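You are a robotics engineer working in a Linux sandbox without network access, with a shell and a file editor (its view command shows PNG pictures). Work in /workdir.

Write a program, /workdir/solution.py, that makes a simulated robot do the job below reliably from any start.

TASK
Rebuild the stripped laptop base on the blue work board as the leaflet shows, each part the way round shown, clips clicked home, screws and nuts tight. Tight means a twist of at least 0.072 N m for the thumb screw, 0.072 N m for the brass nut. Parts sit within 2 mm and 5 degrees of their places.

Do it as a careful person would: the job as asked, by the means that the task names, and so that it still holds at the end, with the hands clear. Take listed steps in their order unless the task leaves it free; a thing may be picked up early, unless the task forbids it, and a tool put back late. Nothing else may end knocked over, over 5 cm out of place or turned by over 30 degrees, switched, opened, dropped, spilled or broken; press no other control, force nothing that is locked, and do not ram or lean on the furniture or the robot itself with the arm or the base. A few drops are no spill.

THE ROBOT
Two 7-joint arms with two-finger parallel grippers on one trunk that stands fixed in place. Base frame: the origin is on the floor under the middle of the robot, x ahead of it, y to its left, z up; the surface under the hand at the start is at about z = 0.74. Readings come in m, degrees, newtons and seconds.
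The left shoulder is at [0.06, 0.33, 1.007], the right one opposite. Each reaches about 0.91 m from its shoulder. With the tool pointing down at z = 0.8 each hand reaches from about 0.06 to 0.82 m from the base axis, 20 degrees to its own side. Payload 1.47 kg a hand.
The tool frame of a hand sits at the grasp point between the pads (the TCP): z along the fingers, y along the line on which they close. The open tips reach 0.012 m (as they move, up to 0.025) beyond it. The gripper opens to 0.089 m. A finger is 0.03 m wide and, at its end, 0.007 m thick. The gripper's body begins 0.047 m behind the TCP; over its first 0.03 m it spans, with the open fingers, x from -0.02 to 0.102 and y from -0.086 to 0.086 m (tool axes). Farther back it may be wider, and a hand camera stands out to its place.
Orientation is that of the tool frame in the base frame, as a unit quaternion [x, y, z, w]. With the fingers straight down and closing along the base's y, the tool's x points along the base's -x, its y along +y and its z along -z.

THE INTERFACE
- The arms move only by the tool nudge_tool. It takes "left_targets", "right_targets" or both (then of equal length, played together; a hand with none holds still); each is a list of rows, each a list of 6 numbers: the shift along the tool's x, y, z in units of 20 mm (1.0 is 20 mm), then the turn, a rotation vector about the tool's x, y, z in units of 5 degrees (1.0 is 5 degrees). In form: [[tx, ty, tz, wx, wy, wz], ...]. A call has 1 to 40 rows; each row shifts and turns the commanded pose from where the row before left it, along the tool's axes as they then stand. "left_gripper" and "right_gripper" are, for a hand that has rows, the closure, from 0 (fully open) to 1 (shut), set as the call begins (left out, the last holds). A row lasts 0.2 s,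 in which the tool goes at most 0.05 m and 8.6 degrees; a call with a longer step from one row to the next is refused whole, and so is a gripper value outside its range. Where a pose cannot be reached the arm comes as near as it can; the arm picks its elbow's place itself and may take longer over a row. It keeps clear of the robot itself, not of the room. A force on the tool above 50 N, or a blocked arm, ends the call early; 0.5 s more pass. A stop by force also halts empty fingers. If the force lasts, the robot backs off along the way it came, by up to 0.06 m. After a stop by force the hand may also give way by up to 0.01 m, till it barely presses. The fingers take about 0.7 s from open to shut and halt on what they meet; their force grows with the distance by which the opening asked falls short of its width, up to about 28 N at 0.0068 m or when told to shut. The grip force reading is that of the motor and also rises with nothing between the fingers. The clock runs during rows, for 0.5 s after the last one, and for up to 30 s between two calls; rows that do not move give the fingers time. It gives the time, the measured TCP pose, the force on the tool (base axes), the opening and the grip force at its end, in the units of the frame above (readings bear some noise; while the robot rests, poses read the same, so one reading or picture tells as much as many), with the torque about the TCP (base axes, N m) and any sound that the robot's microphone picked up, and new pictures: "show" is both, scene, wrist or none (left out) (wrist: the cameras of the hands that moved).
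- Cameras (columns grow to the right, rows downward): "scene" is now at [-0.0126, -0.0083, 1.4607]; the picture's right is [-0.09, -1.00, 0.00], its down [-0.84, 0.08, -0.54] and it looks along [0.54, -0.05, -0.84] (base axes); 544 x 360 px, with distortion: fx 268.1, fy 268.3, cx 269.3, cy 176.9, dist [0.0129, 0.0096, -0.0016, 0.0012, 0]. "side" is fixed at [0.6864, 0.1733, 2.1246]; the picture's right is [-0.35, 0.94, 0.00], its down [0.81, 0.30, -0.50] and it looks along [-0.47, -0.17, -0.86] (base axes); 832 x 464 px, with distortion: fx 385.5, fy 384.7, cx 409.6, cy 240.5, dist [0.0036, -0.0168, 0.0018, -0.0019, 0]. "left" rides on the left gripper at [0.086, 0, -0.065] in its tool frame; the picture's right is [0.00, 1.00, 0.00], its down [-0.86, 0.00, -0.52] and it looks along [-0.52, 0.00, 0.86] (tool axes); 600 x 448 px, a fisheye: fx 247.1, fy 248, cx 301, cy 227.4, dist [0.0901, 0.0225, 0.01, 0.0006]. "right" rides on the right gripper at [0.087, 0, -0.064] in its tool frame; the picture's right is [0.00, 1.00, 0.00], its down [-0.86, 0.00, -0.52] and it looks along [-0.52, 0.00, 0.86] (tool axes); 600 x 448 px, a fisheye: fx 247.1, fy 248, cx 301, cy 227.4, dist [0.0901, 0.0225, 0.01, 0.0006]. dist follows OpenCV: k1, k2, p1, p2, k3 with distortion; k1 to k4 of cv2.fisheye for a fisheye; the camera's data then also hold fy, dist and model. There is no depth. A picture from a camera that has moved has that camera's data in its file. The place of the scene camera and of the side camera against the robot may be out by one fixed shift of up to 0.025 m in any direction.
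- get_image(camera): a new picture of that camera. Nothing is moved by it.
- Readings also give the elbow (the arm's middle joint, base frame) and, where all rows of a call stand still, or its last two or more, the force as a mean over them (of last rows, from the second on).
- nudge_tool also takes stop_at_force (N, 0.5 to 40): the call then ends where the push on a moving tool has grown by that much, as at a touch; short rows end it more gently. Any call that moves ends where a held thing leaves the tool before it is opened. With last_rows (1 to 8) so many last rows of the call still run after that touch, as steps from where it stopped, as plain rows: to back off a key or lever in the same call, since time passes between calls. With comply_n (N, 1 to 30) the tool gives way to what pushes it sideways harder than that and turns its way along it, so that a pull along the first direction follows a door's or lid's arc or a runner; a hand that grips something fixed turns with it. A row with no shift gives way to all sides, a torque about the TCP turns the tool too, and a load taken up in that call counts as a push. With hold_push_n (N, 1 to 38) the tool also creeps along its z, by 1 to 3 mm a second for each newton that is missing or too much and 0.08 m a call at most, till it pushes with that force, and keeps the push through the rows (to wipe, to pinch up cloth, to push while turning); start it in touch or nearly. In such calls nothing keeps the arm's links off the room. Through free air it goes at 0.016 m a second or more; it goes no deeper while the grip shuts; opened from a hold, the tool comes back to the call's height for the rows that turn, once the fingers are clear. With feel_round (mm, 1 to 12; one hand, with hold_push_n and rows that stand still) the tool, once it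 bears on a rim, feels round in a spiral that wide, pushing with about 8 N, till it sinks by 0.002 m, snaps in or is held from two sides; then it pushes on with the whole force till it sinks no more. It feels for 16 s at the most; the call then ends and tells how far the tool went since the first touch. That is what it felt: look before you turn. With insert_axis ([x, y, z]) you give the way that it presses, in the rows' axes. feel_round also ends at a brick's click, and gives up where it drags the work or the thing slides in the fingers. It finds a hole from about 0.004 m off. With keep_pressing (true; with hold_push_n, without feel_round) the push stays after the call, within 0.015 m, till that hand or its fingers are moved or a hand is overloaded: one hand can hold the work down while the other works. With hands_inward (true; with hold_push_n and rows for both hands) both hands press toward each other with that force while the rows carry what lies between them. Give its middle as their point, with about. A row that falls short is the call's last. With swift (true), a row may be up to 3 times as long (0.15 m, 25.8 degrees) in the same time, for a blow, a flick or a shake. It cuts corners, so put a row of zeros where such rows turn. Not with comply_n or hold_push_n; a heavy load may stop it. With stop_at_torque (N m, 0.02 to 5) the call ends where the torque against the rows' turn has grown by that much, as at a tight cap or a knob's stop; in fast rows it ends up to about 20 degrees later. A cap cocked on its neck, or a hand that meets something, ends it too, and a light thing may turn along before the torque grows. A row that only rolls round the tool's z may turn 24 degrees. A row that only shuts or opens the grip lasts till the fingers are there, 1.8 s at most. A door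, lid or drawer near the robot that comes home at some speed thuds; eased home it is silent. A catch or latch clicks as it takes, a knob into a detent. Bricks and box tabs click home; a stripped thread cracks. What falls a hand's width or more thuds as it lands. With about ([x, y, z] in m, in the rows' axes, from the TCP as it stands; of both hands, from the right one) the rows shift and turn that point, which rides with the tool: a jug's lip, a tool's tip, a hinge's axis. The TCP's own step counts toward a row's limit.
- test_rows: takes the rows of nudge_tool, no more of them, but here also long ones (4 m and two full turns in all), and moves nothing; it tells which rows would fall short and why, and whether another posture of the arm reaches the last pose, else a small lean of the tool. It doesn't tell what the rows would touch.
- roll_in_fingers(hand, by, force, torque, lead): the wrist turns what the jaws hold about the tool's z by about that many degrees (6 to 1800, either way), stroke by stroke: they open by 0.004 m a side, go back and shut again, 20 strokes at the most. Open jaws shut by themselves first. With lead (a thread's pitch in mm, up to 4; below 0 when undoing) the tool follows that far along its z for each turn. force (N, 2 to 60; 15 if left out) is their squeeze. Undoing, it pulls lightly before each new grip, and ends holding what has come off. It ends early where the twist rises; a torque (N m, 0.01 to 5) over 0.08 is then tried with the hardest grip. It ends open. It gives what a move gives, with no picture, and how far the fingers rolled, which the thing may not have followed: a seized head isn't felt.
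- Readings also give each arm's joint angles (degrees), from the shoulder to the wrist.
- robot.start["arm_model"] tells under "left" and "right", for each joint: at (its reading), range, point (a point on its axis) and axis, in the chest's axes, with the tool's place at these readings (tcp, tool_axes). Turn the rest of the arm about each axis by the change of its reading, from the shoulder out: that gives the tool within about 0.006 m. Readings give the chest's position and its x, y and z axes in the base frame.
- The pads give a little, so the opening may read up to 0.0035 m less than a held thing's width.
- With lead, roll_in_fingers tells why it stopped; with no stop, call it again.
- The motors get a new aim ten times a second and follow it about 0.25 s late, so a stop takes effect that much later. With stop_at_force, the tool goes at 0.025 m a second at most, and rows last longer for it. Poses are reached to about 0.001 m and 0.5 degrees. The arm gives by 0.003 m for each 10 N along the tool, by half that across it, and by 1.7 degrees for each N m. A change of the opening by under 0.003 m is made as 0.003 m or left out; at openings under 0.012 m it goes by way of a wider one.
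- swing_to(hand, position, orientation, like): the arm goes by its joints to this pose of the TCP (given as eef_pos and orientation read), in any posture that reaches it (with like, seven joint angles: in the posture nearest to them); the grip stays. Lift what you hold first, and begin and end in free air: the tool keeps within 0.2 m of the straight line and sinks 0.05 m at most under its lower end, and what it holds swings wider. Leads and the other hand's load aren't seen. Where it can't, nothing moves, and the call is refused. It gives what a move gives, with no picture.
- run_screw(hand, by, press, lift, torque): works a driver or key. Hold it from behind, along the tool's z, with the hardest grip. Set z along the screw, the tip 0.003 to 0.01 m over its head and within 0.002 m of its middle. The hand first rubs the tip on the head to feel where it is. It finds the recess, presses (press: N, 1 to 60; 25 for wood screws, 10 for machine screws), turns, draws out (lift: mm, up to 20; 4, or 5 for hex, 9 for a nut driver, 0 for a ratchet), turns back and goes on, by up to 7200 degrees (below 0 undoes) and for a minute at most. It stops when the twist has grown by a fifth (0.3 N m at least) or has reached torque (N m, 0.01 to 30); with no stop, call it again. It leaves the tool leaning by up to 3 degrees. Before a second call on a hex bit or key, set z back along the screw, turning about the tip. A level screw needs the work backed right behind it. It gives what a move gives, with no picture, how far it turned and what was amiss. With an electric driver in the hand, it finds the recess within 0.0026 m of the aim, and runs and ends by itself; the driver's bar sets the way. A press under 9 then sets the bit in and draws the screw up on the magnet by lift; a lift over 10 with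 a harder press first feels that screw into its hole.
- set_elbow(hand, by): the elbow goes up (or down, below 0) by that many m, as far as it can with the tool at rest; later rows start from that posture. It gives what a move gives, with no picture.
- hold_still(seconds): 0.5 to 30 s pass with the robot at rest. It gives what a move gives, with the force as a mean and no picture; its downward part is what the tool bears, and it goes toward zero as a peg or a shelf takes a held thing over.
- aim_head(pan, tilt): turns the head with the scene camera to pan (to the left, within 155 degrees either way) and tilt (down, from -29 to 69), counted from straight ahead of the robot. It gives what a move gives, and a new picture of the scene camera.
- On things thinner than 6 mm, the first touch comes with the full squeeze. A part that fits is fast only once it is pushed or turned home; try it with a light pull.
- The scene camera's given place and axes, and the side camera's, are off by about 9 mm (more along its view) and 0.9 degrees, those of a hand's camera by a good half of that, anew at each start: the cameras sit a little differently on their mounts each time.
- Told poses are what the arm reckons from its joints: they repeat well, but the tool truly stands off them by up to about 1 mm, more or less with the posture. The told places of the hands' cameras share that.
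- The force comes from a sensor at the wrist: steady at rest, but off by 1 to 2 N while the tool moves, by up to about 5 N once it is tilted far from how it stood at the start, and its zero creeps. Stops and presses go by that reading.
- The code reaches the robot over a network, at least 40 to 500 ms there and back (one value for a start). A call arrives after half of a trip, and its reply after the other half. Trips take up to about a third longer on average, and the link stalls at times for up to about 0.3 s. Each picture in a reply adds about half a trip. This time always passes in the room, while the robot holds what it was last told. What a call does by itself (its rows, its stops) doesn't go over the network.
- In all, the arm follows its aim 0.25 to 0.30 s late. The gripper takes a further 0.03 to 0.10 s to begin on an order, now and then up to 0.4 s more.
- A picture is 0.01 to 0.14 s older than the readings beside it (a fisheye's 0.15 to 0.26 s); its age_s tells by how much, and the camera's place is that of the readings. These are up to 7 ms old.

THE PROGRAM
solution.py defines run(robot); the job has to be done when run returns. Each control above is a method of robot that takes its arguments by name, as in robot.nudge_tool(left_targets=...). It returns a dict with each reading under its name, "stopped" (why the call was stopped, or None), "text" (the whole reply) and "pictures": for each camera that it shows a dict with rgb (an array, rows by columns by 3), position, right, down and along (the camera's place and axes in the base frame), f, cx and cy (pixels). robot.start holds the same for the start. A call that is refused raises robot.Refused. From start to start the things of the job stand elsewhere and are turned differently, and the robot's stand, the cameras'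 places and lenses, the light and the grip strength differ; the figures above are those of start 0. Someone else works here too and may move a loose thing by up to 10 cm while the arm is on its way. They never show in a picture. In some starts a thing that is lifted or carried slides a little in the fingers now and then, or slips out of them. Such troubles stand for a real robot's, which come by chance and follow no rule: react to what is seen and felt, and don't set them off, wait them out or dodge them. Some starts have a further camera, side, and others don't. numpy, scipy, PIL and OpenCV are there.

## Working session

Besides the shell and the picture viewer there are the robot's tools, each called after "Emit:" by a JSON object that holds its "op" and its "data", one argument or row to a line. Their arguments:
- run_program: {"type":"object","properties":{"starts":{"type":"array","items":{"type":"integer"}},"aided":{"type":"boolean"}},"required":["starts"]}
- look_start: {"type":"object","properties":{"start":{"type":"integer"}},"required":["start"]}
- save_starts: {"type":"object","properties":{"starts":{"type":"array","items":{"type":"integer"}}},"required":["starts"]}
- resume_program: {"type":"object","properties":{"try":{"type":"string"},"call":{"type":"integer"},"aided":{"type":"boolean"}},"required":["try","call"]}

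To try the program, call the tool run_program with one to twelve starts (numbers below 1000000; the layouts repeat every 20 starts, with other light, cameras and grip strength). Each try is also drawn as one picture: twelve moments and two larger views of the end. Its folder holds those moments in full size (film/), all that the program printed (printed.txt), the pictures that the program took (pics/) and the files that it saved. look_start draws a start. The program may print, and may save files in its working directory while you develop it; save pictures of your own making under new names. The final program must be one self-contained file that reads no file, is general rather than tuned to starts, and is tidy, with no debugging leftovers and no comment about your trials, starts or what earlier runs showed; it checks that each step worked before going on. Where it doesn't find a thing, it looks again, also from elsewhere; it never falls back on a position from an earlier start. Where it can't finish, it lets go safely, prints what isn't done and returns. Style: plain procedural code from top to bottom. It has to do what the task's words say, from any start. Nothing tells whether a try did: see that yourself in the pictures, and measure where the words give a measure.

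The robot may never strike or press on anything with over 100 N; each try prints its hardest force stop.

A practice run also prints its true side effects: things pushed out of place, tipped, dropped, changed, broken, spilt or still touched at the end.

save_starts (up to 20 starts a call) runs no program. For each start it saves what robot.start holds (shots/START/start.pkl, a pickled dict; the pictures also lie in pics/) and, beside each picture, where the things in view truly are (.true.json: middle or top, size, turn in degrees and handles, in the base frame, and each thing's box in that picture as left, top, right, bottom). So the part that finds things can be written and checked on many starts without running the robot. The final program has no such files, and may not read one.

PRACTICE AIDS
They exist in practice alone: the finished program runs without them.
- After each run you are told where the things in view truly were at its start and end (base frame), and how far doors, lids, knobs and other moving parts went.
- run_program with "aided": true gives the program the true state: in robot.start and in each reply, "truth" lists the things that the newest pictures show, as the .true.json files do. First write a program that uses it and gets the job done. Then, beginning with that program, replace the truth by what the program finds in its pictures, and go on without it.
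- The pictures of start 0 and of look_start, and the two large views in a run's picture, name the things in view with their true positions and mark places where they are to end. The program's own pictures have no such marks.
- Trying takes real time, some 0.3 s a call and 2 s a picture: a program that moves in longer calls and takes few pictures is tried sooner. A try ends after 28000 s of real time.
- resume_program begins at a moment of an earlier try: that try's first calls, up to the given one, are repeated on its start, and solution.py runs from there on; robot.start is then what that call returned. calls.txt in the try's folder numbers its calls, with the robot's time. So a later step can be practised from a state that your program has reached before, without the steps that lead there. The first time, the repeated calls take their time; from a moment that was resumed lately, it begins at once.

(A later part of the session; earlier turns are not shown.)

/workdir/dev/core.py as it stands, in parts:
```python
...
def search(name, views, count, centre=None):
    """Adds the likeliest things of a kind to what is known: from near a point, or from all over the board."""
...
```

```bash
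cd /workdir/dev; cat p2_models.py p2b_colour.py p3_fit.py
```

```text
# ---------------------------------------------------------------- shapes of the things

def prism(ring, z0, z1, top, side=None, place=np.eye(4)):
    """A convex solid: an anticlockwise outline raised from z0 to z1. With z0 == z1 it is a print."""
    ring = np.array(ring, float)
    count = len(ring)
    along = unit(np.roll(ring, -1, 0) - ring)
    normals = np.r_[np.c_[along[:, 1], -along[:, 0], np.zeros(count)], [[0, 0, 1], [0, 0, -1]]]
    printed = z0 == z1
    upper = carry(place, np.c_[ring, np.full(count, z1 + 0.02 * printed)])
    lower = carry(place, np.c_[ring, np.full(count, z0)])
    normals = normals @ place[:3, :3].T
    edges = []
    for i in range(count):
        j = (i + 1) % count
        edges.append((upper[i], upper[j], normals[-2], normals[-2] if printed else normals[i], True))
        if not printed:
            edges.append((lower[i], lower[j], normals[-1], normals[i], True))
            edges.append((lower[j], upper[j], normals[i], normals[j], normals[i] @ normals[j] < 0.6))
    corners = np.r_[upper, lower]
    middle = (corners.min(0) + corners.max(0)) / 2
    return {"normals": normals, "limits": np.sum(normals * np.r_[upper, upper[:1], lower[:1]], 1),
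            "colours": [side or top] * count + [top, side or top], "edges": edges, "corners": corners,
            "middle": middle, "radius": np.linalg.norm(corners - middle, axis=1).max(), "printed": printed}


def arc(x, y, radius, first, last, count):
    angles = np.radians(np.linspace(first, last, count))
    return list(zip(x + radius * np.cos(angles), y + radius * np.sin(angles)))


def box(x0, x1, y0, y1, z0, z1, top, side=None, corner=0.0):
    ring = [(x1, y1), (x0, y1), (x0, y0), (x1, y0)]
    if corner:
        inset = [(x1 - corner, y1 - corner), (x0 + corner, y1 - corner), (x0 + corner, y0 + corner), (x1 - corner, y0 + corner)]
        ring = [p for i, (x, y) in enumerate(inset) for p in arc(x, y, corner, 90 * i, 90 * i + 90, 4)]
    return prism(ring, z0, z1, top, side)


def disc(x, y, radius, z0, z1, top, side=None, place=np.eye(4)):
    count = 24 if radius > 3 else 12
    return prism(arc(x, y, radius * (1 + 3.3 / count ** 2), 0, 360 - 360 / count, count), z0, z1, top, side, place)


def oval(half_length, radius, z, colour):
    return prism(arc(0, half_length - radius, radius, 0, 180, 9) + arc(0, radius - half_length, radius, 180, 360, 9), z, z, colour)


def pipe(points, z, radius, colour):
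    solids = []
    for (x0, y0), (x1, y1) in zip(points, points[1:]):
        place = shift(x0, y0, z) @ turn("z", math.degrees(math.atan2(y1 - y0, x1 - x0))) @ turn("y", 90)
        solids.append(disc(0, 0, radius, -0.4, math.hypot(x1 - x0, y1 - y0) + 0.4, colour, place=place))
    return solids


def guides(x0, x1, y0, y1, z0, z1, leg, colour):
    """Four angles round the corners of a rectangle."""
    solids = []
    for x, inward_x in ((x0, 1), (x1, -1)):
        for y, inward_y in ((y0, 1), (y1, -1)):
            for length_x, length_y in ((leg, 0), (0, leg)):
                solids.append(box(*sorted([x - 2 * inward_x, x + length_x * inward_x]),
                                  *sorted([y - 2 * inward_y, y + length_y * inward_y]), z0, z1, colour))
    return solids


SHAPES = {
    "base": [
        box(-105, 105, -150, 150, -3, 0, "shell"),
        box(55, 97, -62, 130, 0, 0, "panel"), box(42, 94, -130, -78, 0, 0, "panel"),
        box(-76, 38, -145, 34.5, 0, 0, "panel"), box(-68, 22, 47, 113.5, 0, 0, "panel"),
        box(-57, 13, 98, 104, 0, 1.6, "black"), box(-57, 13, 56, 62, 0, 1.6, "black"),
        box(17.5, 20.5, 65, 95, 0, 5.5, "any"), box(28, 42, 80, 90, 0, 4.4, "plastic"),
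        box(-55, 5, 141, 145.5, 0, 4.4, "plastic"), box(27, 45.7, 128.2, 149, 0, 4.3, "any"),
        *[disc(x, y, 4, 0, 4.4, "plastic") for x, y in ((35, 98), (35, 72), (1, 128), (-51, 128))],
        *[disc(x, y, 3.4, 0, 7, "plastic") for x, y in ((28, -138), (6, -20), (-46, -20), (-54, -100), (-8, -92))],
        *[disc(x, y, 4.9, 0, 7, "plastic") for x, y in ((28, 22), (-64, -138))],
        *[disc(x, y, 2, 0, 13, "any") for x, y in ((28, 22), (-64, -138))],
        *[disc(-90, y, 2.2, 0, 9, "any") for y in (130, 70, -70, -130)],
        *[box(x - 4.4, x + 4.4, y - 4.4, y + 4.4, 0, 7, "brass", "plastic", 1.5) for x, y in ((28, -66), (-64, 22))],
        *guides(52, 100, -66.5, 134.5, 0, 6.8, 16, "plastic"), *guides(39.7, 96.3, -132.3, -75.7, 0, 5.2, 10, "plastic"),
        *guides(-61.4, 17.4, 52.6, 107.4, 0, 5.5, 10, "plastic"),
        *[box(x0, x1, y, y + 2.7, 0, 11.4, "shell") for x0, x1, y in ((48.5, 105, 147.3), (-105, -64, 147.3), (0, 105, -150), (-105, -47, -150))],
        box(102.3, 105, -150, -67, 0, 11.4, "shell"), box(95, 105, 140, 150, 0, 14.3, "shell"), box(95, 105, -150, -145, 0, 14.3, "shell"),
        *[box(*sorted([x * x0, x * 113.5]), *sorted([y * y0, y * 158.5]), -3, 3.5, "shell")
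          for x in (1, -1) for y in (1, -1) for x0, y0 in ((106, 120.5), (75, 151))]],
    "fan": [
        prism(arc(10, 10, 18, 0, 90, 8) + [(-28, 28), (-28, -28), (28, -28)], 0, 10, "casing", "black"),
        disc(-1, 1, 16.7, 10, 10, "black"),
        box(-39, -28, -8, 8, 0, 3, "cream")],
    "speaker": [
        box(-8, 8, -24, 24, 0, 13, "charcoal", "black", corner=2),
        box(-6, 6, 24, 35, 0, 4.5, "blue"), box(-6, 6, -35, -24, 0, 4.5, "blue"),
        disc(0, 29.7, 2.3, 4.5, 4.5, "hole"), disc(0, -29.7, 2.3, 4.5, 4.5, "hole"),
        oval(15.4, 5.6, 13.2, "trim"), oval(12.9, 3.9, 13.21, "charcoal")],
    "drive": [
        box(-39, 39, -27, 27, 0, 8, "white", "black", corner=2),
        box(23, 33, -22, 22, 8, 8, "blue"),
        box(35, 39, -13, 13, 8, 8, "gold")],
    "switch card": [
        box(-8, 8, -18, 18, 0, 2, "orange", corner=2),
        box(-7, 7, -7, 7, 2, 9, "steel"),
        disc(0, 0, 4, 9, 9, "black"),
        disc(0, 13, 1.75, 2, 2, "hole"), disc(0, -13, 1.75, 2, 2, "hole")],
    "port card": [
        box(-32, 32, -11, 11, 0, 1.6, "red", corner=2),
        box(3, 17, -3, 11, 1.6, 8.6, "steel"), box(-17, -3, -3, 11, 1.6, 8.6, "steel"),
        disc(26, -6, 1.8, 1.6, 1.6, "hole"), disc(-26, -6, 1.8, 1.6, 1.6, "hole")],
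    "jack": [
        box(-7, 7, -8, 8, 0, 13, "black"),
        box(-7, 7, 2.2, 8, 13, 13, "orange"),
        box(-5, -1, -7.8, -4.4, 13, 13, "red"),
        disc(0, 6.5, 4.6, 8, 8, "orange", place=turn("z", 180) @ turn("x", 90)),
        disc(0, 6.5, 2.6, 8.01, 8.01, "hole", place=turn("z", 180) @ turn("x", 90))],
    "mainboard": [
        box(-54, 54, -88, 88, 0, 1.6, "green", corner=3),
        *[disc(x, y, 5.2, 1.6, 1.6, "ring") for x, y in ((46, 80), (-46, 80), (46, -8), (-46, -80))],
        box(13, 35, 8, 68, 1.6, 4.6, "bed"), box(-39, -17, 8, 68, 1.6, 4.6, "bed"),
        box(39.8, 43.6, 11, 65, 1.6, 5.1, "cream"), box(-12.4, -8.6, 11, 65, 1.6, 5.1, "cream"),
        box(-10, 30, -54, -14, 1.6, 4.8, "cream"),
        box(-44.5, -23.5, -38, -14, 1.6, 4.6, "bed"),
        disc(-32, -59, 10, 1.6, 3.6, "bed"), box(-38, -26, -61, -57, 3.6, 3.6, "gold"),
        box(35.4, 44, -48.6, -19.6, 1.6, 8.6, "plastic"),
        box(7, 15, -88, -74, 1.6, 7.6, "steel"), box(-10, 5, -88, -74, 1.6, 8.6, "steel"), box(-28, -13, -88, -74, 1.6, 13.6, "steel"),
        *[disc(10, y, 3, 1.6, 8, "brass") for y in (-6, -62)], *[disc(10, y, 1.4, 8, 13, "steel") for y in (-6, -62)],
        *guides(8.7, 39.3, 3.7, 72.3, 1.6, 6.6, 7, "steel"), *guides(-43.3, -12.7, 3.7, 72.3, 1.6, 6.6, 7, "steel"),
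        *guides(-47.8, -20.2, -41.3, -10.7, 1.6, 6.5, 6, "steel")],
    "screw": [
        disc(0, 0, 6.15, -9.6, -1.8, "any", "knurl", turn("x", 180)), disc(0, 0, 3.5, 0, 1.8, "knurl"), disc(0, 0, 1.45, -5.2, 0, "thread")],
    "processor": [
        prism([(17.5, 17.5), (-11.5, 17.5), (-17.5, 11.5), (-17.5, -17.5), (17.5, -17.5)], 0, 1.5, "green"),
        prism([(-6.5, 17.5), (-11.5, 17.5), (-17.5, 11.5), (-17.5, 6.5)], 1.5, 1.5, "gold"),
        box(-11, 12.6, -12.6, 11, 1.5, 2.7, "white", corner=1.5)],
    "heat sink": [
        box(-16.7, 16.7, -19.7, 19.7, 0, 2, "copper", corner=1),
        box(-6, 6, 19.7, 34, 0, 1.6, "steel"), box(-6, 6, -34, -19.7, 0, 1.6, "steel"),
        disc(0, 28, 1.9, 1.6, 1.6, "hole"), disc(0, -28, 1.9, 1.6, 1.6, "hole"),
        box(51, 100, -52.3, -42, -17, 1.5, "fins"),
        *pipe([(-13, 0), (16, 0), (28, -2.5), (35, -9), (38, -19), (39, -33), (43, -43), (54, -47), (100, -47)], 4.8, 2.9, "copper")],
    "nut": [
        disc(0, 0, 6.25, 1.2, 10, "brass", "dull brass"), disc(0, 0, 6.3, -1.5, -1.15, "brass", "dull brass", turn("x", 180)),
        disc(0, 0, 4.4, -1.2, 0, "brass", "dull brass", turn("x", 180)),
        disc(0, 0, 1.6, 10, 10, "hole"), disc(0, 0, 1.6, 0, 0, "hole", place=turn("x", 180))],
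    "memory": [
        box(-15, 15, -34, 34, 0, 3, "green"),
        box(11, 15, -31.5, 9, 3, 3, "gold"), box(11, 15, 13, 32, 3, 3, "gold"),
        *[box(-12.4, 6.5, y - 6.5, y + 6.5, 3, 4.2, "black") for y in (-24, -8, 8, 24)]],
    "cell": [disc(0, 0, 10, 0, 3.2, "white", "steel")],
    "radio card": [
        box(-13.5, 13.5, -15, 15, 0, 1.4, "blue"),
        box(9.5, 13.5, -13.5, 13.5, 1.4, 1.4, "any"),
        box(-10, 7, -12, 12, 1.4, 2.9, "white")],
    "battery": [
        box(-24, 24, -100, 100, 0, 18, "black", corner=1),
        box(-18.1, 18.1, -22, 78.3, 18, 18, "white"), box(-18.1, 18.1, 78.3, 92.2, 18, 18, "red"),
        box(-24, -17, -76, -54, 18, 18, "gold")],
    "board": [box(-200, 140, -440, 440, -11, -3, "board", "hole")],
    "pad": [box(-11, 11, -13, 13, 0, 17, "pink")],
    "sticker": [box(-6.5, 6.5, -45, 45, 0, 0.1, "cream")],
    "foam": [
        box(-11, 11, -45, 45, 0, 9, "pink"),
        disc(0, 25, 1.7, 9, 9, "hole"), disc(0, -25, 1.7, 9, 9, "hole")],
}


# The ways in which a thing can lie, if there are more than one.
LIES = {
    "speaker": [np.eye(4), turn("y", 25), turn("y", 90)],
    "jack": [np.eye(4), turn("y", 90), turn("y", -90), turn("x", 90), turn("x", -90), turn("y", 180)],
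    "nut": [np.eye(4), turn("y", 90)],
    "screw": [turn("y", 90), turn("x", 180)],
    "heat sink": [np.eye(4), spin([-4, -9, 0])],
}

ROUND = ("screw", "nut", "cell")
SMALL = ("screw", "nut", "jack", "speaker")

# The turn about its own upright axis after which a thing looks the same again, if less than a full turn.
PERIODS = {"switch card": 180, "foam": 180, "sticker": 180}

# Turns after which a thing looks much the same, so that they have to be tried out.
QUARTERS = [turn("z", angle) for angle in (90, 180, 270)]
LOOKALIKES = {
    "fan": QUARTERS, "processor": QUARTERS, "radio card": QUARTERS, "switch card": [], "cell": [],
    "heat sink": [spin([8, 0, 0]), spin([-8, 0, 0]), spin([0, 8, 0]), spin([0, -8, 0])],
    "speaker": [turn("y", angle) for angle in (25, -25, 90, -90, 180)],
    "jack": [spin(vector) for vector in Rotation.create_group("O").as_rotvec(degrees=True)],
    "screw": [turn("z", angle) @ turn("y", 90) for angle in range(0, 360, 30)] + [turn("x", 180)],
    "nut": [turn("z", angle) @ turn("y", 90) for angle in range(0, 360, 30)] + [np.eye(4)],
}

# What turns a nut upside down in its place.
UPENDED = shift(0, 0, 10) @ turn("x", 180)


def corners_of(solids, pose=np.eye(4)):
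    return carry(pose, np.concatenate([solid["corners"] for solid in solids]))


def middle_of(name, pose):
    return carry(pose, SHAPES[name][0]["middle"])


def solids_of(thing):
    return thing.get("solids") or SHAPES[thing["name"]]


# ---------------------------------------------------------------- colours

# Usual brightness, blueness and greenness of each material, then the spread of each.
COLOURS = {
    "any": (0.00, 0.10, 0.00, 0.90, 0.70, 0.30),
    "hole": (-0.80, 0.10, 0.00, 0.55, 0.70, 0.18),
    "shell": (-0.85, 0.05, -0.01, 0.38, 0.07, 0.03),
    "panel": (0.39, 0.05, 0.02, 0.14, 0.04, 0.02),
    "plastic": (-0.22, 0.09, 0.01, 0.38, 0.05, 0.03),
    "casing": (0.39, 0.11, 0.03, 0.12, 0.05, 0.02),
    "black": (-0.75, 0.20, 0.00, 0.33, 0.13, 0.03),
    "charcoal": (-0.62, 0.16, 0.00, 0.28, 0.05, 0.025),
    "bed": (-0.50, 0.16, 0.02, 0.25, 0.06, 0.06),
    "cream": (0.35, 0.00, 0.05, 0.25, 0.13, 0.04),
    "blue": (0.03, 0.96, 0.06, 0.23, 0.14, 0.04),
    "trim": (0.20, 0.12, 0.01, 0.30, 0.05, 0.02),
    "steel": (0.20, 0.10, 0.02, 0.42, 0.15, 0.06),
    "knurl": (0.08, 0.17, 0.01, 0.36, 0.10, 0.02),
    "thread": (-0.45, 0.15, 0.02, 0.30, 0.20, 0.04),
    "white": (0.56, 0.17, 0.00, 0.15, 0.04, 0.02),
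    "gold": (0.23, -0.38, 0.15, 0.25, 0.18, 0.05),
    "orange": (0.07, -0.72, 0.15, 0.21, 0.17, 0.05),
    "red": (-0.17, -0.59, -0.35, 0.19, 0.21, 0.08),
    "green": (-0.13, 0.28, 0.30, 0.27, 0.09, 0.09),
    "ring": (0.09, -0.16, 0.02, 0.38, 0.27, 0.03),
    "copper": (0.05, -0.59, -0.03, 0.29, 0.16, 0.03),
    "fins": (-0.77, -0.33, -0.09, 0.37, 0.36, 0.06),
    "brass": (0.00, -0.45, 0.18, 0.40, 0.18, 0.07),
    "pink": (0.35, -0.06, -0.16, 0.20, 0.05, 0.02),
    "board": (-0.10, 0.73, 0.02, 0.20, 0.06, 0.02),
    "table": (-0.16, 0.11, 0.01, 0.17, 0.06, 0.02),
    "dull brass": (-0.45, -0.20, 0.14, 0.35, 0.30, 0.06),
}
# ---------------------------------------------------------------- fitting a shape to pictures

def cast(solids, eye, targets):
    """First solid face on the line from the eye to each target: its colour, and the share of the way to it."""
    lines = targets - eye
    lengths = np.linalg.norm(lines, axis=1)
    nearest = np.full(len(targets), np.inf)
    colours = np.full(len(targets), COLOUR_NAMES.index("any"))
    for solid in solids:
        to_middle = solid["middle"] - eye
        near = np.flatnonzero(to_middle @ to_middle - (lines @ to_middle / lengths) ** 2 <= solid["radius"] ** 2)
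        if len(near) == 0:
            continue
        rates = lines[near] @ solid["normals"].T
        rates[np.abs(rates) < 1e-9] = 1e-9
        shares = (solid["limits"] - solid["normals"] @ eye) / rates
        entries = np.where(rates < 0, shares, -np.inf)
        faces = entries.argmax(1)
        entry = entries.max(1)
        hit = (entry > 0) & (entry < np.where(rates > 0, shares, np.inf).min(1)) & (entry < nearest[near])
        nearest[near[hit]] = entry[hit]
        colours[near[hit]] = np.array([COLOUR_NAMES.index(c) for c in solid["colours"]])[faces[hit]]
    return colours, nearest


def in_sight(view, points, blockers=()):
    """Which points lie in the usable part of the picture with no finger or other blocker before them."""
    pixels = project(view, points)
    height, width = view["tones"].shape[:2]
    seen = (pixels[:, 0] > 5) & (pixels[:, 0] < width - 6) & (pixels[:, 1] > 5) & (pixels[:, 1] < height - 6)
    if view["model"] == "fisheye":
        seen &= (np.hypot(pixels[:, 0] - width / 2, pixels[:, 1] - height / 2) < 0.49 * width) & (pixels[:, 1] < 0.87 * height)
    for solids, pose in list(view["blockers"]) + list(blockers):
        back = inverse(pose)
        seen &= cast(solids, carry(back, view["pose"][:3, 3]), carry(back, points))[1] > 1
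    return seen


def outline(solids, pose, view, blockers=(), most=450):
    """Points on the edges that the view shows, with each edge's direction and the colours to both sides."""
    eye = carry(inverse(pose), view["pose"][:3, 3])
    start, end, first, second, sharp = (np.array(column) for column in zip(*[e for s in solids for e in s["edges"]]))
    faces_first, faces_second = np.sum((eye - start) * first, 1) > 0, np.sum((eye - start) * second, 1) > 0
    shown = (faces_first != faces_second) | (faces_first & sharp)
    start, end = start[shown], end[shown]
    lengths = np.linalg.norm(end - start, axis=1)
    pixel = np.linalg.norm(start.mean(0) - eye) / view["f"]
    steps = np.arange(0.3 * pixel, lengths.sum(), max(1.2 * pixel, lengths.sum() / (2 * most)))
    index = np.searchsorted(np.cumsum(lengths), steps)
    along = unit(end - start)[index]
    points = end[index] - along * (np.cumsum(lengths)[index] - steps)[:, None]
    distances = np.linalg.norm(points - eye, axis=1)
    aside = unit(np.cross(along, points - eye)) * (distances / view["f"])[:, None]
    colours, shares = cast(solids, eye, np.r_[points - 1.2 * aside, points + 1.2 * aside, points - 0.2 * aside, points + 0.2 * aside])
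    colours, shares = colours.reshape(4, -1), shares.reshape(4, -1)
    keep = (shares[2:].min(0) > 1 - 1.5 / distances) & (colours[0] != colours[1]) & np.all(colours[:2] == colours[2:], 0)
    keep &= in_sight(view, carry(pose, points), blockers)
    return points[keep], along[keep], aside[keep], colours[0, keep], colours[1, keep]


def edge_strengths(solids, pose, view, reach, blockers=()):
    """For each outline point, how much the picture looks like that edge at steps along its normal."""
    points, along, aside, before, after = outline(solids, pose, view, blockers)
    if len(points) < 8:
        return None
    pixels = project(view, carry(pose, points))
    tangents = unit(project(view, carry(pose, points + 0.1 * along)) - pixels)
    normals = np.c_[-tangents[:, 1], tangents[:, 0]]
    normals *= np.sign(np.sum(normals * (project(view, carry(pose, points + aside)) - pixels), 1))[:, None]
    steps = np.arange(-reach - 2, reach + 2.01, 0.5)
    line = pixels[:, None] + normals[:, None] * steps[:, None]
    grey = sum(sample(view["picture"], line + tangents[:, None] * k) for k in (-0.8, 0, 0.8)) / 3
    slopes = np.linalg.norm(grey[:, 5:-3] - grey[:, 3:-5], axis=2)
    tones = sample(view["tones"], line)
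    match = 1.0
    for near, far, colours, beyond in ((tones[:, :-8], tones[:, 8:], before, after), (tones[:, 8:], tones[:, :-8], after, before)):
        match = match * likeness(near, colours[:, None])
        match[beyond == 0] *= 1.05 - 0.6 * likeness(far[beyond == 0], colours[beyond == 0, None])
    return {"points": points, "pixels": pixels, "normals": normals, "steps": steps[4:-4], "slopes": slopes,
            "strengths": slopes / (slopes + 12) * match}


def edge_offsets(edges, expected, reach):
    """The likeliest place of each edge along its normal, to a fraction of a pixel, and its weight."""
    slopes, steps = edges["slopes"], edges["steps"]
    peaks = np.zeros(slopes.shape, bool)
    peaks[:, 1:-1] = (slopes[:, 1:-1] >= slopes[:, :-2]) & (slopes[:, 1:-1] > slopes[:, 2:])
    rated = edges["strengths"] * peaks / (1 + ((steps - expected[:, None]) / reach) ** 4)
    rows, best = np.arange(len(slopes)), np.clip(rated.argmax(1), 1, len(steps) - 2)
    left, middle, right = slopes[rows, best - 1], slopes[rows, best], slopes[rows, best + 1]
    return steps[best] + 0.25 * np.clip((left - right) / np.minimum(left - 2 * middle + right, -1e-6), -1, 1), rated[rows, best]


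def common_offset(edges, reach):
    """The shift of the whole outline in the picture that suits all edges best, as offsets along the normals."""
    grid = np.arange(-reach, reach + 0.1, 0.75)
    shifts = np.array([(u, v) for u in grid for v in grid if math.hypot(u, v) <= reach])
    offsets = edges["normals"] @ shifts.T
    columns = np.clip(np.rint((offsets - edges["steps"][0]) * 2).astype(int), 0, len(edges["steps"]) - 1)
    totals = np.take_along_axis(edges["strengths"], columns, 1).sum(0)
    return offsets[:, np.argmax(totals * (1 - 0.1 * np.sum(shifts ** 2, 1) / reach ** 2))]


def adjust(scene, spreads, reaches, searches=True):
    """Least squares on edges. scene(values) lists (solids, pose, view, blockers); spreads are the values' priors.

    Returns the values and the share of outline points that ended on an edge of the picture."""
    spreads = np.array(spreads, float)
    values, agreement = np.zeros(len(spreads)), 0.0
    for stage, reach in enumerate(reaches):
        found = []
        for number, (solids, pose, view, blockers) in enumerate(scene(values)):
            edges = edge_strengths(solids, pose, view, reach + 1, blockers)
            if edges:
                rough = searches and stage == 0
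                expected = common_offset(edges, reach) if rough else np.zeros(len(edges["points"]))
                offsets, weights = edge_offsets(edges, expected, min(reach, 2.5) if rough else reach)
                found.append((number, edges, offsets, weights))
        if not found:
            return values, 0.0

        def misses(trial):
            placed = scene(trial)
            return np.concatenate([np.sum((project(placed[n][2], carry(placed[n][1], e["points"])) - e["pixels"]) * e["normals"], 1) - o
                                   for n, e, o, _ in found])

        weights = np.concatenate([w for *_, w in found])
        errors = misses(values)
        rates = np.array([(misses(values + 0.01 * step) - errors) / 0.01 for step in np.eye(len(values))]).T
        change = np.zeros(len(values))
        for softness in np.geomspace(reach, max(0.4, reach / 4), 5):
            trust = 2 * weights / (1 + ((errors + rates @ change) / softness) ** 2)
            change = -np.linalg.solve((rates.T * trust) @ rates + np.diag(spreads ** -2), (rates.T * trust) @ errors + values / spreads ** 2)
        values = values + change
        agreement = float(np.mean(np.minimum(weights / 0.15, 1) * np.exp(-(errors + rates @ change) ** 2)))
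    return values, agreement


def fit(solids, pose, views, spreads, reaches=(6, 3, 2, 1.5), axes=np.eye(4), blockers=()):
    """Refines a pose. The spreads limit its shifts along and turns about the given axes, through its middle."""
    corners = np.concatenate([s["corners"] for s in solids])
    pivot = shift(*carry(pose, corners.mean(0)))
    pivot[:3, :3] = axes[:3, :3]
    local = inverse(pivot) @ pose

    def moved(values):
        return pivot @ shift(*values[:3]) @ spin(values[3:]) @ local

    values, agreement = adjust(lambda v: [(solids, moved(v), view, blockers) for view in views], spreads, reaches)
    return moved(values), agreement
```

```bash
cd /workdir/dev; cat tsl.py tsl2.py tsl3.py data.py ts.py td.py lg.sh ed.py lint.py
```

```text
"""slip dataset: in-hand picture vs picture over the seat"""
from data import *
core.note=lambda *a:None
out=[]
for run in sorted(r.split('/')[-1] for r in glob.glob('/workdir/runs/01[12]_start*')):
    first=None;name=None
    for l in logl(run):
        m=re.search(r'STEP \d+ (.*)',l)
        if m: name=m[1]
        m=re.search(r'p(\d+) .* in hand',l)
        if m: first=int(m[1])
        m=re.search(r'p(\d+) .* slip \[(.*?)\] \[(.*?)\] (\S+)',l)
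        if m and first:
            k=pickle.load(open(f'/workdir/runs/{run}/p{int(m[1]):03d}.pkl','rb'))
            t=min([t for t in k['things'] if t['name']==name and not t.get('fitted')],key=lambda t:math.dist(t['pose'][:3,3],k['tool'][:3,3]))
            grip=inverse(k['tool'])@t['pose']; T=k['truth']; T=T['things'] if isinstance(T,dict) else T or []
            mid=box_middle(name,t['pose']); tr=[np.array(x['centre'])*1000 for x in T if name.split()[0] in x['name'] and math.dist(np.array(x['centre'])*1000,mid)<20]
            err=(tr[0]-mid)@k['tool'][:3,:3] if tr else None
            out.append((run,name,first,int(m[1]),grip,np.array(m[2].split(),float),np.array(m[3].split(),float),err)); first=None
pickle.dump(out,open('sl.pkl','wb')); print(len(out))
from data import *
core.note=lambda *a:None
def surface(name,grip,view):
    pose=view['tool']@grip
    rows,columns,_,d=covered(SHAPES[name],pose,view,2,view['blockers'][:1])
    pts=carry(view['pose'],world['rays'][view['camera']][rows,columns]*d[:,None]); seen=in_sight(view,pts)
    return carry(inverse(pose),pts[seen]),view['tones'][rows,columns][seen]
def mismatch(surf,grip,view):
    pts=carry(view['tool']@grip,surf[0]); seen=in_sight(view,pts)
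    if seen.mean()<0.3: return 1
    d=sample(view['tones'],project(view,pts[seen])[None])[0]-surf[1][seen]
    return float(np.minimum(np.linalg.norm(d-np.clip(np.median(d,0),-0.25,0.25),axis=1),0.5).mean())
if __name__=='__main__':
  res={}
  for run,name,a,b,grip,sl,rot,err in pickle.load(open('sl.pkl','rb')):
    A,B=pic(run,a),pic(run,b); B['blockers']=B['blockers'][:1]; th={'name':name}
    seen,ag=seen_in_hand(th,grip,A); surf=surface(name,seen,A); m0=mismatch(surf,seen,B)
    fits=[seen_in_hand(th,shift(x,0,z)@seen,B) for x in (-8,-4,0,4,8) for z in (0,4)]
    ms=[mismatch(surf,f[0],B) for f in fits]; i=int(np.argmin(ms)); d=(fits[i][0]-seen)[:3,3]
    odd=np.linalg.norm(sl)>0.9 or np.linalg.norm(rot)>2.5 or ms[i]<0.85*m0
    res.setdefault(name,[]).append(round(m0,2))
    if odd: print(run[2:],name,b,'old',sl.round(1),round(rot[1],1),'true',None if err is None else err.round(1),f'm0 {m0:.2f} best {ms[i]:.2f}',d.round(1),rotation_of(fits[i][0]@inverse(seen))[1].round(1),round(fits[i][1],2))
  for n in res: print(n,sorted(res[n]))
from tsl2 import *
def ncc(surf,grip,view):
    pts=carry(view['tool']@grip,surf[0]); seen=in_sight(view,pts)
    if seen.mean()<0.3: return 0
    a=sample(view['tones'],project(view,pts[seen])[None])[0]; b=surf[1][seen]; a=a-a.mean(0); b=b-b.mean(0)
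    return float(np.sum(a*b)/np.sqrt(np.sum(a*a)*np.sum(b*b)))
res={}
for run,name,a,b,grip,sl,rot,err in pickle.load(open('sl.pkl','rb')):
    if run<'012': continue
    A,B=pic(run,a),pic(run,b); B['blockers']=B['blockers'][:1]; th={'name':name}
    seen,ag=seen_in_hand(th,grip,A); surf=surface(name,seen,A); m0=ncc(surf,seen,B)
    fits=[seen_in_hand(th,shift(x,0,z)@seen,B) for x,z in ((0,0),(0,3),(0,6),(0,9),(4,4),(-4,4),(5,0),(-5,0))]
    ms=[ncc(surf,f[0],B) for f in fits]; i=int(np.argmax(ms)); d=(fits[i][0]-seen)[:3,3]
    res.setdefault(name,[]).append(f"{m0:.2f}/{ncc(surf,shift(0,0,-3)@seen,B):.2f}/{ncc(surf,shift(0,0,-6)@seen,B):.2f}")
    if ms[i]>m0+0.03: print(run[2:],name,b,'true',None if err is None else err.round(1),f'm0 {m0:.2f} best {ms[i]:.2f}',d.round(1),rotation_of(fits[i][0]@inverse(seen))[1].round(1),round(fits[i][1],2))
for n in res: print(n,' '.join(res[n][:9]))
import sys,glob,pickle,time,json,re; sys.path.insert(0,'/workdir/dev')
import core
from core import *
import view as V
np.set_printoptions(precision=2,suppress=True,linewidth=170)
O={0:(0,0),1:(-50,100),11:(-50,100),2:(100,50),3:(100,200),4:(-50,150),5:(50,150),8:(50,150),12:(50,150),6:(0,200),18:(0,200),7:(100,150),9:(50,50),10:(100,100),15:(100,100),17:(100,100),13:(-50,0),14:(50,100),16:(100,0),19:(0,50)}
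def true_base(s): return shift(490+O[s%20][0],-80+O[s%20][1],751)
def begin(start):
    world.clear(); world.update(readings=dict(start),mounts={},rays={},aims={},snapped=False)
def load(run,pat='v*.pkl'):
    out=[]
    for f in sorted(glob.glob(f'/workdir/runs/{run}/{pat}')):
        p,r=pickle.load(open(f,'rb')); world['readings'].update(r); n=f.split('/')[-1][:-4]
        v=make_view(n.split('_')[-1],p); v['name']=n; v['rgb']=p['rgb']; out.append(v)
    return out
def overlay(view,items,c,size,N=300,g=0.75):
    p=dict(view,rgb=view['picture'].astype(np.uint8),position=view['pose'][:3,3]/1000,right=view['pose'][:3,0],down=view['pose'][:3,1],along=view['pose'][:3,2])
    c=np.array(c)/1000; size/=1000
    im=V.fv(p,c,size,size/N,g); o,ex,ey,n=V.facing(p,c,size,size/N); d=c-p['position']; d/=np.linalg.norm(d)
    for solids,pose in items:
        pts=carry(pose,outline(solids,pose,view)[0])/1000
        r=pts-p['position']; q=p['position']+r*((c-p['position'])@d/(r@d))[:,None]-o
        for u,v in zip(q@ex/(ex@ex),q@ey/(ey@ey)):
            if 0<=u<n-1 and 0<=v<n-1: im[int(v+.5),int(u+.5)]=(255,0,255)
    return im
NAMES={'laptop speaker':'speaker','red port card':'port card','orange switch card':'switch card','laptop mainboard':'mainboard','socket processor':'processor','laptop heat sink':'heat sink','laptop fan':'fan','power jack':'jack','small drive':'drive','thumb screw':'screw','brass nut':'nut','laptop memory':'memory','radio card':'radio card','clock cell':'cell','long battery':'battery'}
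def truth(s):
    out=[]
    for f in glob.glob(f'/workdir/shots/{s%20}/pics/*.true.json'):
        for t in json.load(open(f))['things']:
            n=[v for k,v in NAMES.items() if k in t['name'] or t['name'].endswith(v)]
            if n and not any(o[0]==n[0] and math.dist(o[1],np.array(t['centre'])*1000)<3 for o in out): out.append((n[0],np.array(t['centre'])*1000,t.get('yaw'),t.get('tilt')))
    return out
def box_middle(name,pose):
    c=corners_of(SHAPES[name]); return carry(pose,(c.min(0)+c.max(0))/2)
def survey008(s):
    M=pickle.load(open('/workdir/dev/mounts008.pkl','rb')); run=f'008_start{s}'; begin(pickle.load(open(f'/workdir/runs/{run}/start.pkl','rb')))
    for h in HANDS: world['mounts'][h]=M[s,h][0]
    return load(run),M[s,'left'][1]
def pic(run,n):
    k=pickle.load(open(f'/workdir/runs/{run}/p{n:03d}.pkl','rb')); rgb=cv2.imdecode(k['png'],1)
    v=dict(k,picture=rgb.astype(np.float32),rgb=rgb,name=f'p{n}'); v['tones']=tones_of(v['picture'])
    world.setdefault('rays',{})
    if v['camera'] not in world['rays']: world['rays'][v['camera']]=lines_of_sight(v)
    return v
def raw(run,ns,cols=2,scale=1.0,g=0.75,crop=None):
    ims=[]
    for n in ns:
        r,n=(n if isinstance(n,tuple) else (run,n))
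        im=V.gam(pic(r,n)['rgb'],g)
        if crop: im=im[crop[1]:crop[3],crop[0]:crop[2]]
        im=cv2.resize(im,None,fx=scale,fy=scale,interpolation=cv2.INTER_CUBIC); cv2.putText(im,f'{r} p{n}',(5,15),0,0.5,(255,255,0)); ims.append(im)
    V.sheet(ims,cols)
def setw(run,v):
    st=pickle.load(open(f'/workdir/runs/{run}/state_stock.pkl','rb'))
    world.update(board=st['board'],things=list(v['things'] or st['things']),mounts=st['mounts'],readings={'arm_model':st['arm_model']})
    world['base']=[t for t in world['things'] if t['name']=='base'][0]
def logl(run): return open(f'/workdir/runs/{run}/log.txt').read().splitlines()
"""stock search offline: python ts.py run..."""
from data import *
LOG=[]
core.note=lambda *a: LOG.append(a)
def stock_views(run):
    st=pickle.load(open(f'/workdir/runs/{run}/state_stock.pkl','rb')); world.clear(); world.update(mounts=st['mounts'],rays={},base=st['base'],things=[st['base']])
    st['base']['fitted']=True
    vs=[pic(run,n) for n in (1,2,6,7,*range(11,23))]
    vs=[remounted(v,world['mounts'][v['camera']]) for v in vs]
    pose,ag=fit(SHAPES['board'],st['base']['pose'],vs,[2,2,0.01,0.01,0.01,0.5],(5,3,2,1.5))
    world['board']={'name':'board','pose':pose}
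    explain('base',world['base']['pose'],vs,3000)
    return vs,ag
ORDER=("mainboard", "battery", "drive", "fan", "heat sink", "foam", "memory", "port card", "switch card","processor", "radio card", "cell", "speaker", "nut", "jack", "sticker", "screw", "pad")
if __name__=='__main__':
  for run in sys.argv[1:]:
    s=int(run.split('start')[1]); t0=time.time(); vs,ag=stock_views(run)
    for name in ORDER: search(name,vs,max(1,sum(st[0]==name for st in STEPS)))
    T=truth(s); out=[]
    for t in world['things']:
        if t['name'] in SMALL:
            d=min([(np.linalg.norm(box_middle(t['name'],t['pose'])-c),tl) for n,c,y,tl in T if n==t['name']],default=(99,0))
            out.append(f"{t['name'][:2]} {t['rating']:.1f} e{d[0]:.0f} t{tilt_of(t['pose']):.0f}/{d[1]}")
    miss=[n for n,c,y,tl in T if not any(t['name']==n and np.linalg.norm(box_middle(n,t['pose'])-c)<12 for t in world['things'])]
    miss+=[n for n in set(x[0] for x in STEPS) if sum(t['name']==n for t in world['things'])<sum(x[0]==n for x in STEPS)]
    low=min((round(t['rating'],1),t['name']) for t in world['things'])
    print(run,low,f"{time.time()-t0:.0f}s board",(world['board']['pose']-true_base(s))[:3,3].round(1),round(yaw_of(world['board']['pose']),2),round(ag,2),'|',', '.join(out),'MISS',miss)
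"""search for dropped things"""
from data import *
core.note=lambda *a:None
for sure in ((15,1,-0.3),(10,0.6,0.1),(20,0.4,0.3)):
  core.SURE,core.TRUST,core.GATE=sure
  for run,name,ns,c in (('012_start0','memory',range(226,230),(494,-81,766)),('012_start0','memory',range(230,246),(494,-81,766)),('012_start2','screw',range(304,320),(664,93,757)),('012_start9','screw',range(143,147),(491,-93,766)),('012_start9','screw',range(147,163),(491,-93,766))):
    vs=[pic(run,n) for n in ns]; setw(run,vs[0]); t=time.time(); account_for(vs); t1=time.time()
    S=find(name,vs,on_board(0,0,0)[:2],(115,160),level_of_board()+10,8)
    print(sure,run[4:],name,len(vs),f'{t1-t:.0f}s {time.time()-t1:.0f}s',[(round(float(s['rating']),1),round(math.dist(middle_of(name,s['pose']),c))) for s in S[:6]])
# lg.sh RUN STEP [max lines] [width] [extra exclude]
awk -v s="STEP $2 " 'index($0,s){p=1} p{print} p&&/STATE/{exit}' /workdir/runs/$1/log.txt | grep -v -E "examined|elbow|${5:-zzzz}" | sed -E 's/ +/ /g; s/\[ /[/g; s/ \]/]/g; s/^ //; s/nudge_tool //; s/hand out of reach, approached as far as the arm can/OOR/; s/\(1 is at the shoulder\)//; s/the commanded pose is.*//; s/tool went since the first touch/went/' | head -n ${3:-40} | cut -c1-${4:-170}
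import re
def sub(f,a,b):
    s=open(f).read(); assert s.count(a)==1,(f,s.count(a),a[:60]); open(f,'w').write(s.replace(a,b))
def fun(f,name,new):
    s=open(f).read(); i=s.index(f'\ndef {name}(')+1; m=re.search(r'\n\n\n(?=\S)',s[i:]); j=i+m.start() if m else len(s.rstrip())
    open(f,'w').write(s[:i]+new.strip('\n')+s[j:] if new else s[:i]+s[j+3:])
"""python lint.py file: undefined globals, unused functions, unused locals"""
import sys,ast,symtable,builtins
src=open(sys.argv[1]).read(); top=symtable.symtable(src,'x','exec')
defined={s.get_name() for s in top.get_symbols() if s.is_assigned() or s.is_imported() or s.is_namespace()}
used=set()
def walk(t,path):
    for s in t.get_symbols():
        if s.is_referenced() and (s.is_global() or t is top):
            used.add(s.get_name())
            if s.get_name() not in defined and not hasattr(builtins,s.get_name()): print('undefined',s.get_name(),'in',path)
    for c in t.get_children(): walk(c,path+'.'+c.get_name())
walk(top,'')
print('unused globals:',sorted(defined-used-{'run'}))
for f in ast.walk(ast.parse(src)):
    if isinstance(f,ast.FunctionDef):
        st={n.id for n in ast.walk(f) if isinstance(n,ast.Name) and isinstance(n.ctx,ast.Store)}|{a.arg for a in f.args.args}
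        ld={n.id for n in ast.walk(f) if isinstance(n,ast.Name) and isinstance(n.ctx,ast.Load)}
        if st-ld-{'_'}: print('unused in',f.name,st-ld-{'_'})
```

```bash
cd /workdir/runs; ls; grep -h -A12 "roll_in_fingers" 012_start*/replies.txt | grep -v -E "^(left_|right_|chest|head|time|--)" | sed -E 's/[0-9]+(\.[0-9]+)?/N/g' | sort | uniq -c | sort -rn | head -20; cd ../dev; sh lg.sh 012_start0 8 60 200; cat p2b_colour.py | head -5; cat p2c_tones.py
```

```text
002_start3
003_start0
004_start0
005_start0
006_start0
007_start0
008_start0
008_start2
008_start3
008_start4
008_start5
008_start9
009_start0
009_start1
009_start10
009_start13
009_start16
009_start19
009_start3
009_start6
010_start2
010_start3
010_start4
010_start5
010_start6
010_start7
010_start8
011_start0
011_start1
011_start10
011_start13
011_start16
011_start19
011_start2
011_start3
011_start4
011_start6
011_start9
012_start0
012_start12
012_start13
012_start2
012_start4
012_start9
     23 #N roll_in_fingers {'hand': 'right', 'by': N, 'force': N, 'torque': N, 'lead': N}
      5 #N roll_in_fingers {'hand': 'left', 'by': N, 'force': N, 'torque': N, 'lead': N}
215 p079 384.7 STEP 8 screw
218 p080 391.2 plan left move [[-23.44 0.15 11.2] r[127.1 -0.4 127.1]] 18.37 65.71 0.40
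220 p081 394.6 plan left move [[-23.44 0.39 11.2] r[126.8 -1. 126.8]] 21.37 66.99 0.54
222 p081 398.5 down 4.67 [0.27 0.39 -4.67] 20.80 [0.1 -0.3 1.2]
225 p081 408.5 TRAVEL failed [[-1.46 1.06 -4.86] r[0.2 -0.4 0.1]] [54.5 53.3 34. 71.6 -29.8 63.4 125.7]
229 p082 412.9 plan right move [[-23.44 0.62 11.2] r[1.2 90. -1.2]] 18.37 66.26 0.70
231 p083 415.5 plan right move [[-23.43 0.86 11.2] r[1.6 90. -1.6]] 18.36 66.28 0.57
233 p083 419.6 down 3.86 [-0.45 -1.03 -3.86] 18.10 [-0.1 -0.8 0.7]
237 p084 429.2 plan left move [[-21.42 1. 11.2] r[125.9 -2.9 125.9]] 18.36 68.86 0.54
238 p084 431.9 !! left OOR: row 4 (row 4: joint 4, 7 at its end ; short by 0.011 m and 0.0 degrees)
238 p084 431.9 TRAVEL failed [[-2.88 0.93 -10.09] r[-0.3 0.3 0.1]] [29.9 -41.1 -31.9 181.1 -32.4 35.1 176.1]
241 p084 437.6 !! left OOR: row 5 (row 5: joint 4, 7 at its end ; short by 0.011 m and 0.0 degrees)
242 p085 437.6 plan left move [[-21.42 1.2 11.2] r[2.5 90. -2.5]] 21.35 70.61 0.51
245 p086 446.2 plan left move [[-21.47 -9.04 2.2] r[69.2 69.4 69.4]] 20.80 67.23 0.35
247 p086 450.6 down 5.00 [0.26 -0.53 -5.] 21.30 [0. -0.3 0.6]
250 p087 454.4 plan left hand over [[-21.39 1.77 -10.4] r[3.7 89.9 -3.7]] 21.33 2.08 0.69
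252 p088 459.7 plan left hand over [[-21.38 1.98 -10.4] r[4.2 89.9 -4.2]] 21.32 0.74 0.59
254 p088 463.4 down 0.23 [-0.04 0.28 -0.23] 20.80 [-0.1 -0.2 0.1]
255 p088 464.4 shut [[0.04 -0.28 0.13] r[0.1 0.1 -0.]] 11.90 [-0.1 -0.2 0.1] 21.1
256 p089 464.4 in hand [-0.08 -0.1 -0.16] [-0. -1.12 0.01] 0.46
260 p090 476.9 offered [1.17 0.07 -0.67] 0.89 [[-73.35 1.33 -32.97] r[0. 0.1 0.3]]
262 p091 478.4 offered [0.64 -0.09 -0.67] 0.80 [[0.18 -0.55 -21.78] r[0.1 -0.3 -0.4]]
264 p091 481.2 down 0.14 [-0.3 0.44 -0.14] 20.00 [0.8 -0.2 0.]
265 p091 482.2 shut [[0.23 0.06 0.35] r[-0.1 0.3 -0.1]] 11.90 [2.2 -0.2 0.1] 18.8
266 p092 482.2 in hand [-0.44 -0.24 -0.03] [-0.06 -0.55 0.] 0.61
275 p094 496.2 slip [0.01 0.05 0.55] [0.02 0.25 -0.] 0.62 11.90
275 p094 496.2 host mainboard [-0.28 -0.23 -0.18] [0.07 -0.01 0.11] 0.52
276 p094 498.8 touch [[0.32 0.62 3.95] r[0.1 0.2 0.1]] [0.6 0. 0.3] [-0.02 0.03 0.] 11.90
277 p094 505.4 !! the right went: [-0.0002, -0.0002, -0.0015] | stopped in row 3 (right hand): it sank and bears again, or is held from two sides; 
277 p094 505.4 felt [[0.13 -0.27 2.35] r[-0.6 -0. -0.]] [0.6 0.1 -0.2]
278 p094 506.6 eased [[0.13 -0.27 2.35] r[-0.6 -0. -0.]] [-0.3 -0.9 2.7]
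279 p094 511.2 turned [[0.37 0.68 0.99] r[0. -0.2 -74.8]] [1.3 0.1 4.] [-0.03 0.01 0.]
280 p094 512.8 pulled [[0.36 0.58 0.99] r[-0.1 -0.1 -74.8]] [2.4 1.9 -4.7]
286 p096 517.9 host mainboard [-0.26 -0.37 -0.04] [-0.05 -0.04 0.04] 0.54
286 p096 517.9 CHECK screw [[0.49 0.51 2.59] r[0.6 0.4 -0.1]] 0.56 TRUE [-65. 21. 13.] yaw -123.0 tilt 0
290 p096 527.0 set 2.99 [0.52 -0.02 2.99] [0.3 0.3 0.1] [160.1 -26.1 -123.7 130. -34.7 40.1 61.]
291 p096 592.8 !! roll_in_fingers fingers rolled: 682.0 | strokes: 9
291 p096 592.8 rolled [0.22 0.38 3.29] 18.90 [0.2 0. -0.1] [151.8 -33.4 -114.6 129.3 -45.3 44.3 81.2]
296 p096 600.5 set 3.19 [0.42 -0.02 3.19] [0.5 0.1 0.3] [159.6 -26.7 -122.9 129.7 -35.8 40.9 62.2]
297 p096 664.0 !! roll_in_fingers fingers rolled: 707.0 | strokes: 9
297 p096 664.0 rolled [1.42 0.28 2.99] 18.90 [0.2 0.2 -0.1] [156.3 -29.3 -119.6 129.4 -39.2 41.9 162.7]
302 p096 674.0 set 3.09 [-0.48 0.38 3.19] [0.3 0. 0.] [160.3 -26.1 -123.7 129.9 -34.6 40.3 61.2]
303 p096 722.0 !! roll_in_fingers fingers rolled: 393.0 | strokes: 7 | stopped: the twist at the wrist rose to the torque asked for
303 p096 722.0 rolled [0.82 1.08 2.89] 19.20 [0.5 0.5 -0.2] [142.8 -59.7 -98.6 125.7 -68.7 66.6 -83.2]
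308 p096 730.3 set 2.99 [-0.78 0.48 3.09] [0.4 0. 0.3] [159.5 -26.2 -123. 130.2 -35. 39.9 -118.6]
309 p096 741.6 !! roll_in_fingers fingers rolled: 2.0 | strokes: 2 | stopped: the twist at the wrist rose to the torque asked for
309 p096 741.6 rolled [-0.88 0.88 3.09] 18.90 [0.4 0.3 -0.1] [160.7 -25.5 -124.1 130.3 -34. 39.6 -103.3]
310 p096 742.8 STATE 8 real 3228
# ---------------------------------------------------------------- colours

# Usual brightness, blueness and greenness of each material, then the spread of each.
COLOURS = {
    "any": (0.00, 0.10, 0.00, 0.90, 0.70, 0.30),
COLOUR_NAMES = list(COLOURS)
COLOUR_TABLE = np.array(list(COLOURS.values()), np.float32)


def tones_of(picture):
    """Brightness, blueness and greenness of each pixel, in light that is evened out by the blue board's colour."""
    small = cv2.resize(picture, None, fx=0.125, fy=0.125, interpolation=cv2.INTER_AREA) + 4
    logs = np.log(small)
    blueness = logs[..., 2] - logs[..., 0]
    board = (blueness > 0.45) & (blueness < 1.2) & (small[..., 1] > 40) & (small[..., 1] > small[..., 0] * 1.2)
    gains = np.ones(3)
    if board.sum() > 20:
        middle = np.median(logs[board], 0)
        board &= np.abs(logs - middle).max(2) < 0.5
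        weight = cv2.GaussianBlur(board.astype(np.float32), (0, 0), 7)
        shading = cv2.GaussianBlur((logs - middle).mean(2) * board, (0, 0), 7) / (weight + 0.05)
        gains = np.exp(-cv2.resize(shading, picture.shape[1::-1]))[..., None] * (np.array([75, 115, 165]) / np.exp(middle))
    red, green, blue = np.log(picture * gains + 10).astype(np.float32).transpose(2, 0, 1)
    return np.dstack([(red + green + blue) / 3 - 4.8, blue - red, green - (red + blue) / 2])


def likeness(tones, colours):
    table = COLOUR_TABLE[colours]
    return 0.1 + 0.9 * np.exp(-0.25 * np.sum(((tones - table[..., :3]) / table[..., 3:]) ** 2, -1))


def density(tones, middle, spread):
    """A bell with long tails: how usual these tones are for a colour."""
    return (1 + np.sum(((tones - middle) / spread) ** 2, -1) / 5) ** -4 / np.prod(spread, -1)
```

```bash
cd /workdir/runs; cat > /tmp/ex.py <<'E'
import re,glob,collections
R=collections.defaultdict(list)
for f in sorted(glob.glob('/workdir/runs/012*/log.txt')):
    for l in open(f):
        m=re.search(r'(p\d+) .*examined ([a-z ]+) (\d+) (\S+) (\S+) .* level (\S+)',l)
        if m: R[m[2]].append((max(float(m[4]),float(m[6])),float(m[5]),int(m[3]),f.split('/')[-2][9:]+m[1]))
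for n,v in R.items():
    v.sort(); print(n,len(v),'median',v[len(v)//2][:2],'low:',' '.join(f'{a:.1f}/{b:.2f}/{c}/{d}' for a,b,c,d in v if a<2.6)[:700])
E
python /tmp/ex.py
```

```text
Traceback (most recent call last):
  File "/tmp/ex.py", line 6, in <module>
    if m: R[m[2]].append((max(float(m[4]),float(m[6])),float(m[5]),int(m[3]),f.split('/')[-2][9:]+m[1]))
                                                       ~~~~~^^^^^^
ValueError: could not convert string to float: '[['
```

```bash
cd /workdir/runs; grep -h examined 012_start4/log.txt | head -3 | cut -c1-250; sed -i 's/ \.\* level (\\S+)/ .*/; s/max(float(m\[4\]),float(m\[6\]))/float(m[4])/' /tmp/ex.py; python /tmp/ex.py
```

```text
  46 p023   99.8 examined fan 1 5.64 [[ 303.36 -345.92  747.44] r[ -0.6   1.1 116.8]] level 5.60 [[ 303.35 -345.88  747.55] r[ -0.    0.1 116.9]] [3.4, 3.5, 3.6]
  48 p024  102.2 examined fan 2 5.15 [[ 303.31 -345.96  747.67] r[ -0.6   0.5 116.9]] level 5.16 [[ 303.27 -345.93  747.8 ] r[ -0.1   0.1 117. ]] [3.1, 3.2, 3.3]
  69 p030  137.7 examined speaker 1 3.81 [[253.45 327.04 747.45] r[  0.1   0.6 132. ]] level 3.82 [[253.46 327.09 747.25] r[  0.   0. 132.]] [np.float64(1.6), np.float64(2.0), np.float64(2.2)]Traceback (most recent call last):
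  File "/tmp/ex.py", line 6, in <module>
    if m: R[m[2]].append((float(m[4]),float(m[5]),int(m[3]),f.split('/')[-2][9:]+m[1]))
                                      ~~~~~^^^^^^
ValueError: could not convert string to float: '[['
```

```bash
cd /workdir/runs; cat > /tmp/ex.py <<'E'
import re,glob,collections
R=collections.defaultdict(list)
for f in sorted(glob.glob('/workdir/runs/012*/log.txt')):
    for l in open(f):
        m=re.search(r'(p\d+) .*examined ([a-z ]+) (\d+) (\S+) .* level (\S+)',l)
        if m: R[m[2]].append((max(float(m[4]),float(m[5])),int(m[3]),f.split('/')[-2][9:]+m[1]))
for n,v in R.items():
    v.sort(); print(n,len(v),'median',v[len(v)//2][:2],'low:',' '.join(f'{a:.1f}/{c}/{d}' for a,c,d in v if a<2.6)[:500])
E
python /tmp/ex.py; for r in 012*; do echo $r $(grep -E "FAILED" $r/log.txt | awk '{print $NF}' | tr '\n' ' ') last: $(grep STEP $r/log.txt | tail -1); done
```

```text
fan 15 median (5.18, 2) low: -1.4/1/13p026
speaker 33 median (3.73, 2) low: 1.3/1/2p142 1.5/1/2p037 1.6/1/2p163 1.6/1/2p226 1.7/1/2p184 1.7/1/2p100 1.7/1/2p079 1.7/1/2p121 1.8/1/2p205 1.9/1/2p058
drive 12 median (5.56, 2) low: 
switch card 12 median (5.05, 2) low: 
port card 12 median (5.3, 2) low: 
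jack 23 median (4.27, 2) low: 0.7/1/9p092 1.8/2/9p070 2.4/1/9p069
mainboard 12 median (3.88, 1) low: 
screw 81 median (3.52, 2) low: -2.2/1/2p299 -0.9/1/2p288 -0.8/1/9p142 0.7/1/12p089 0.8/1/12p161 0.9/1/12p148 1.1/1/12p094 1.1/1/12p137 1.3/2/12p161 1.3/2/12p143 1.7/2/12p125 1.7/3/12p137 1.9/3/12p155 1.9/1/12p130 1.9/5/12p119 2.1/2/12p154 2.2/4/12p118 2.3/1/12p153 2.3/3/0p119 2.4/1/12p160 2.4/3/12p117 2.4/2/12p116 2.4/2/12p136 2.6/1/12p115
processor 11 median (6.18, 2) low: -2.9/1/0p148
heat sink 18 median (4.87, 1) low: 
nut 42 median (5.83, 2) low: 
memory 43 median (5.08, 2) low: -0.8/1/0p225 2.0/2/0p337 2.4/1/0p336
cell 55 median (5.21, 3) low: 
radio card 4 median (5.05, 1) low: 
battery 4 median (4.49, 2) low: 
012_start0 9 14 15 last: 1447 p426 3254.8 STEP 18 battery
012_start12 9 13 16 last: 1117 p381 2331.8 STEP 18 battery
012_start13 last: 263 p102 405.9 STEP 8 screw
012_start2 2 last: 582 p281 955.7 STEP 8 screw
012_start4 last: 315 p098 643.1 STEP 9 screw
012_start9 6 last: 331 p135 626.5 STEP 8 screw
```

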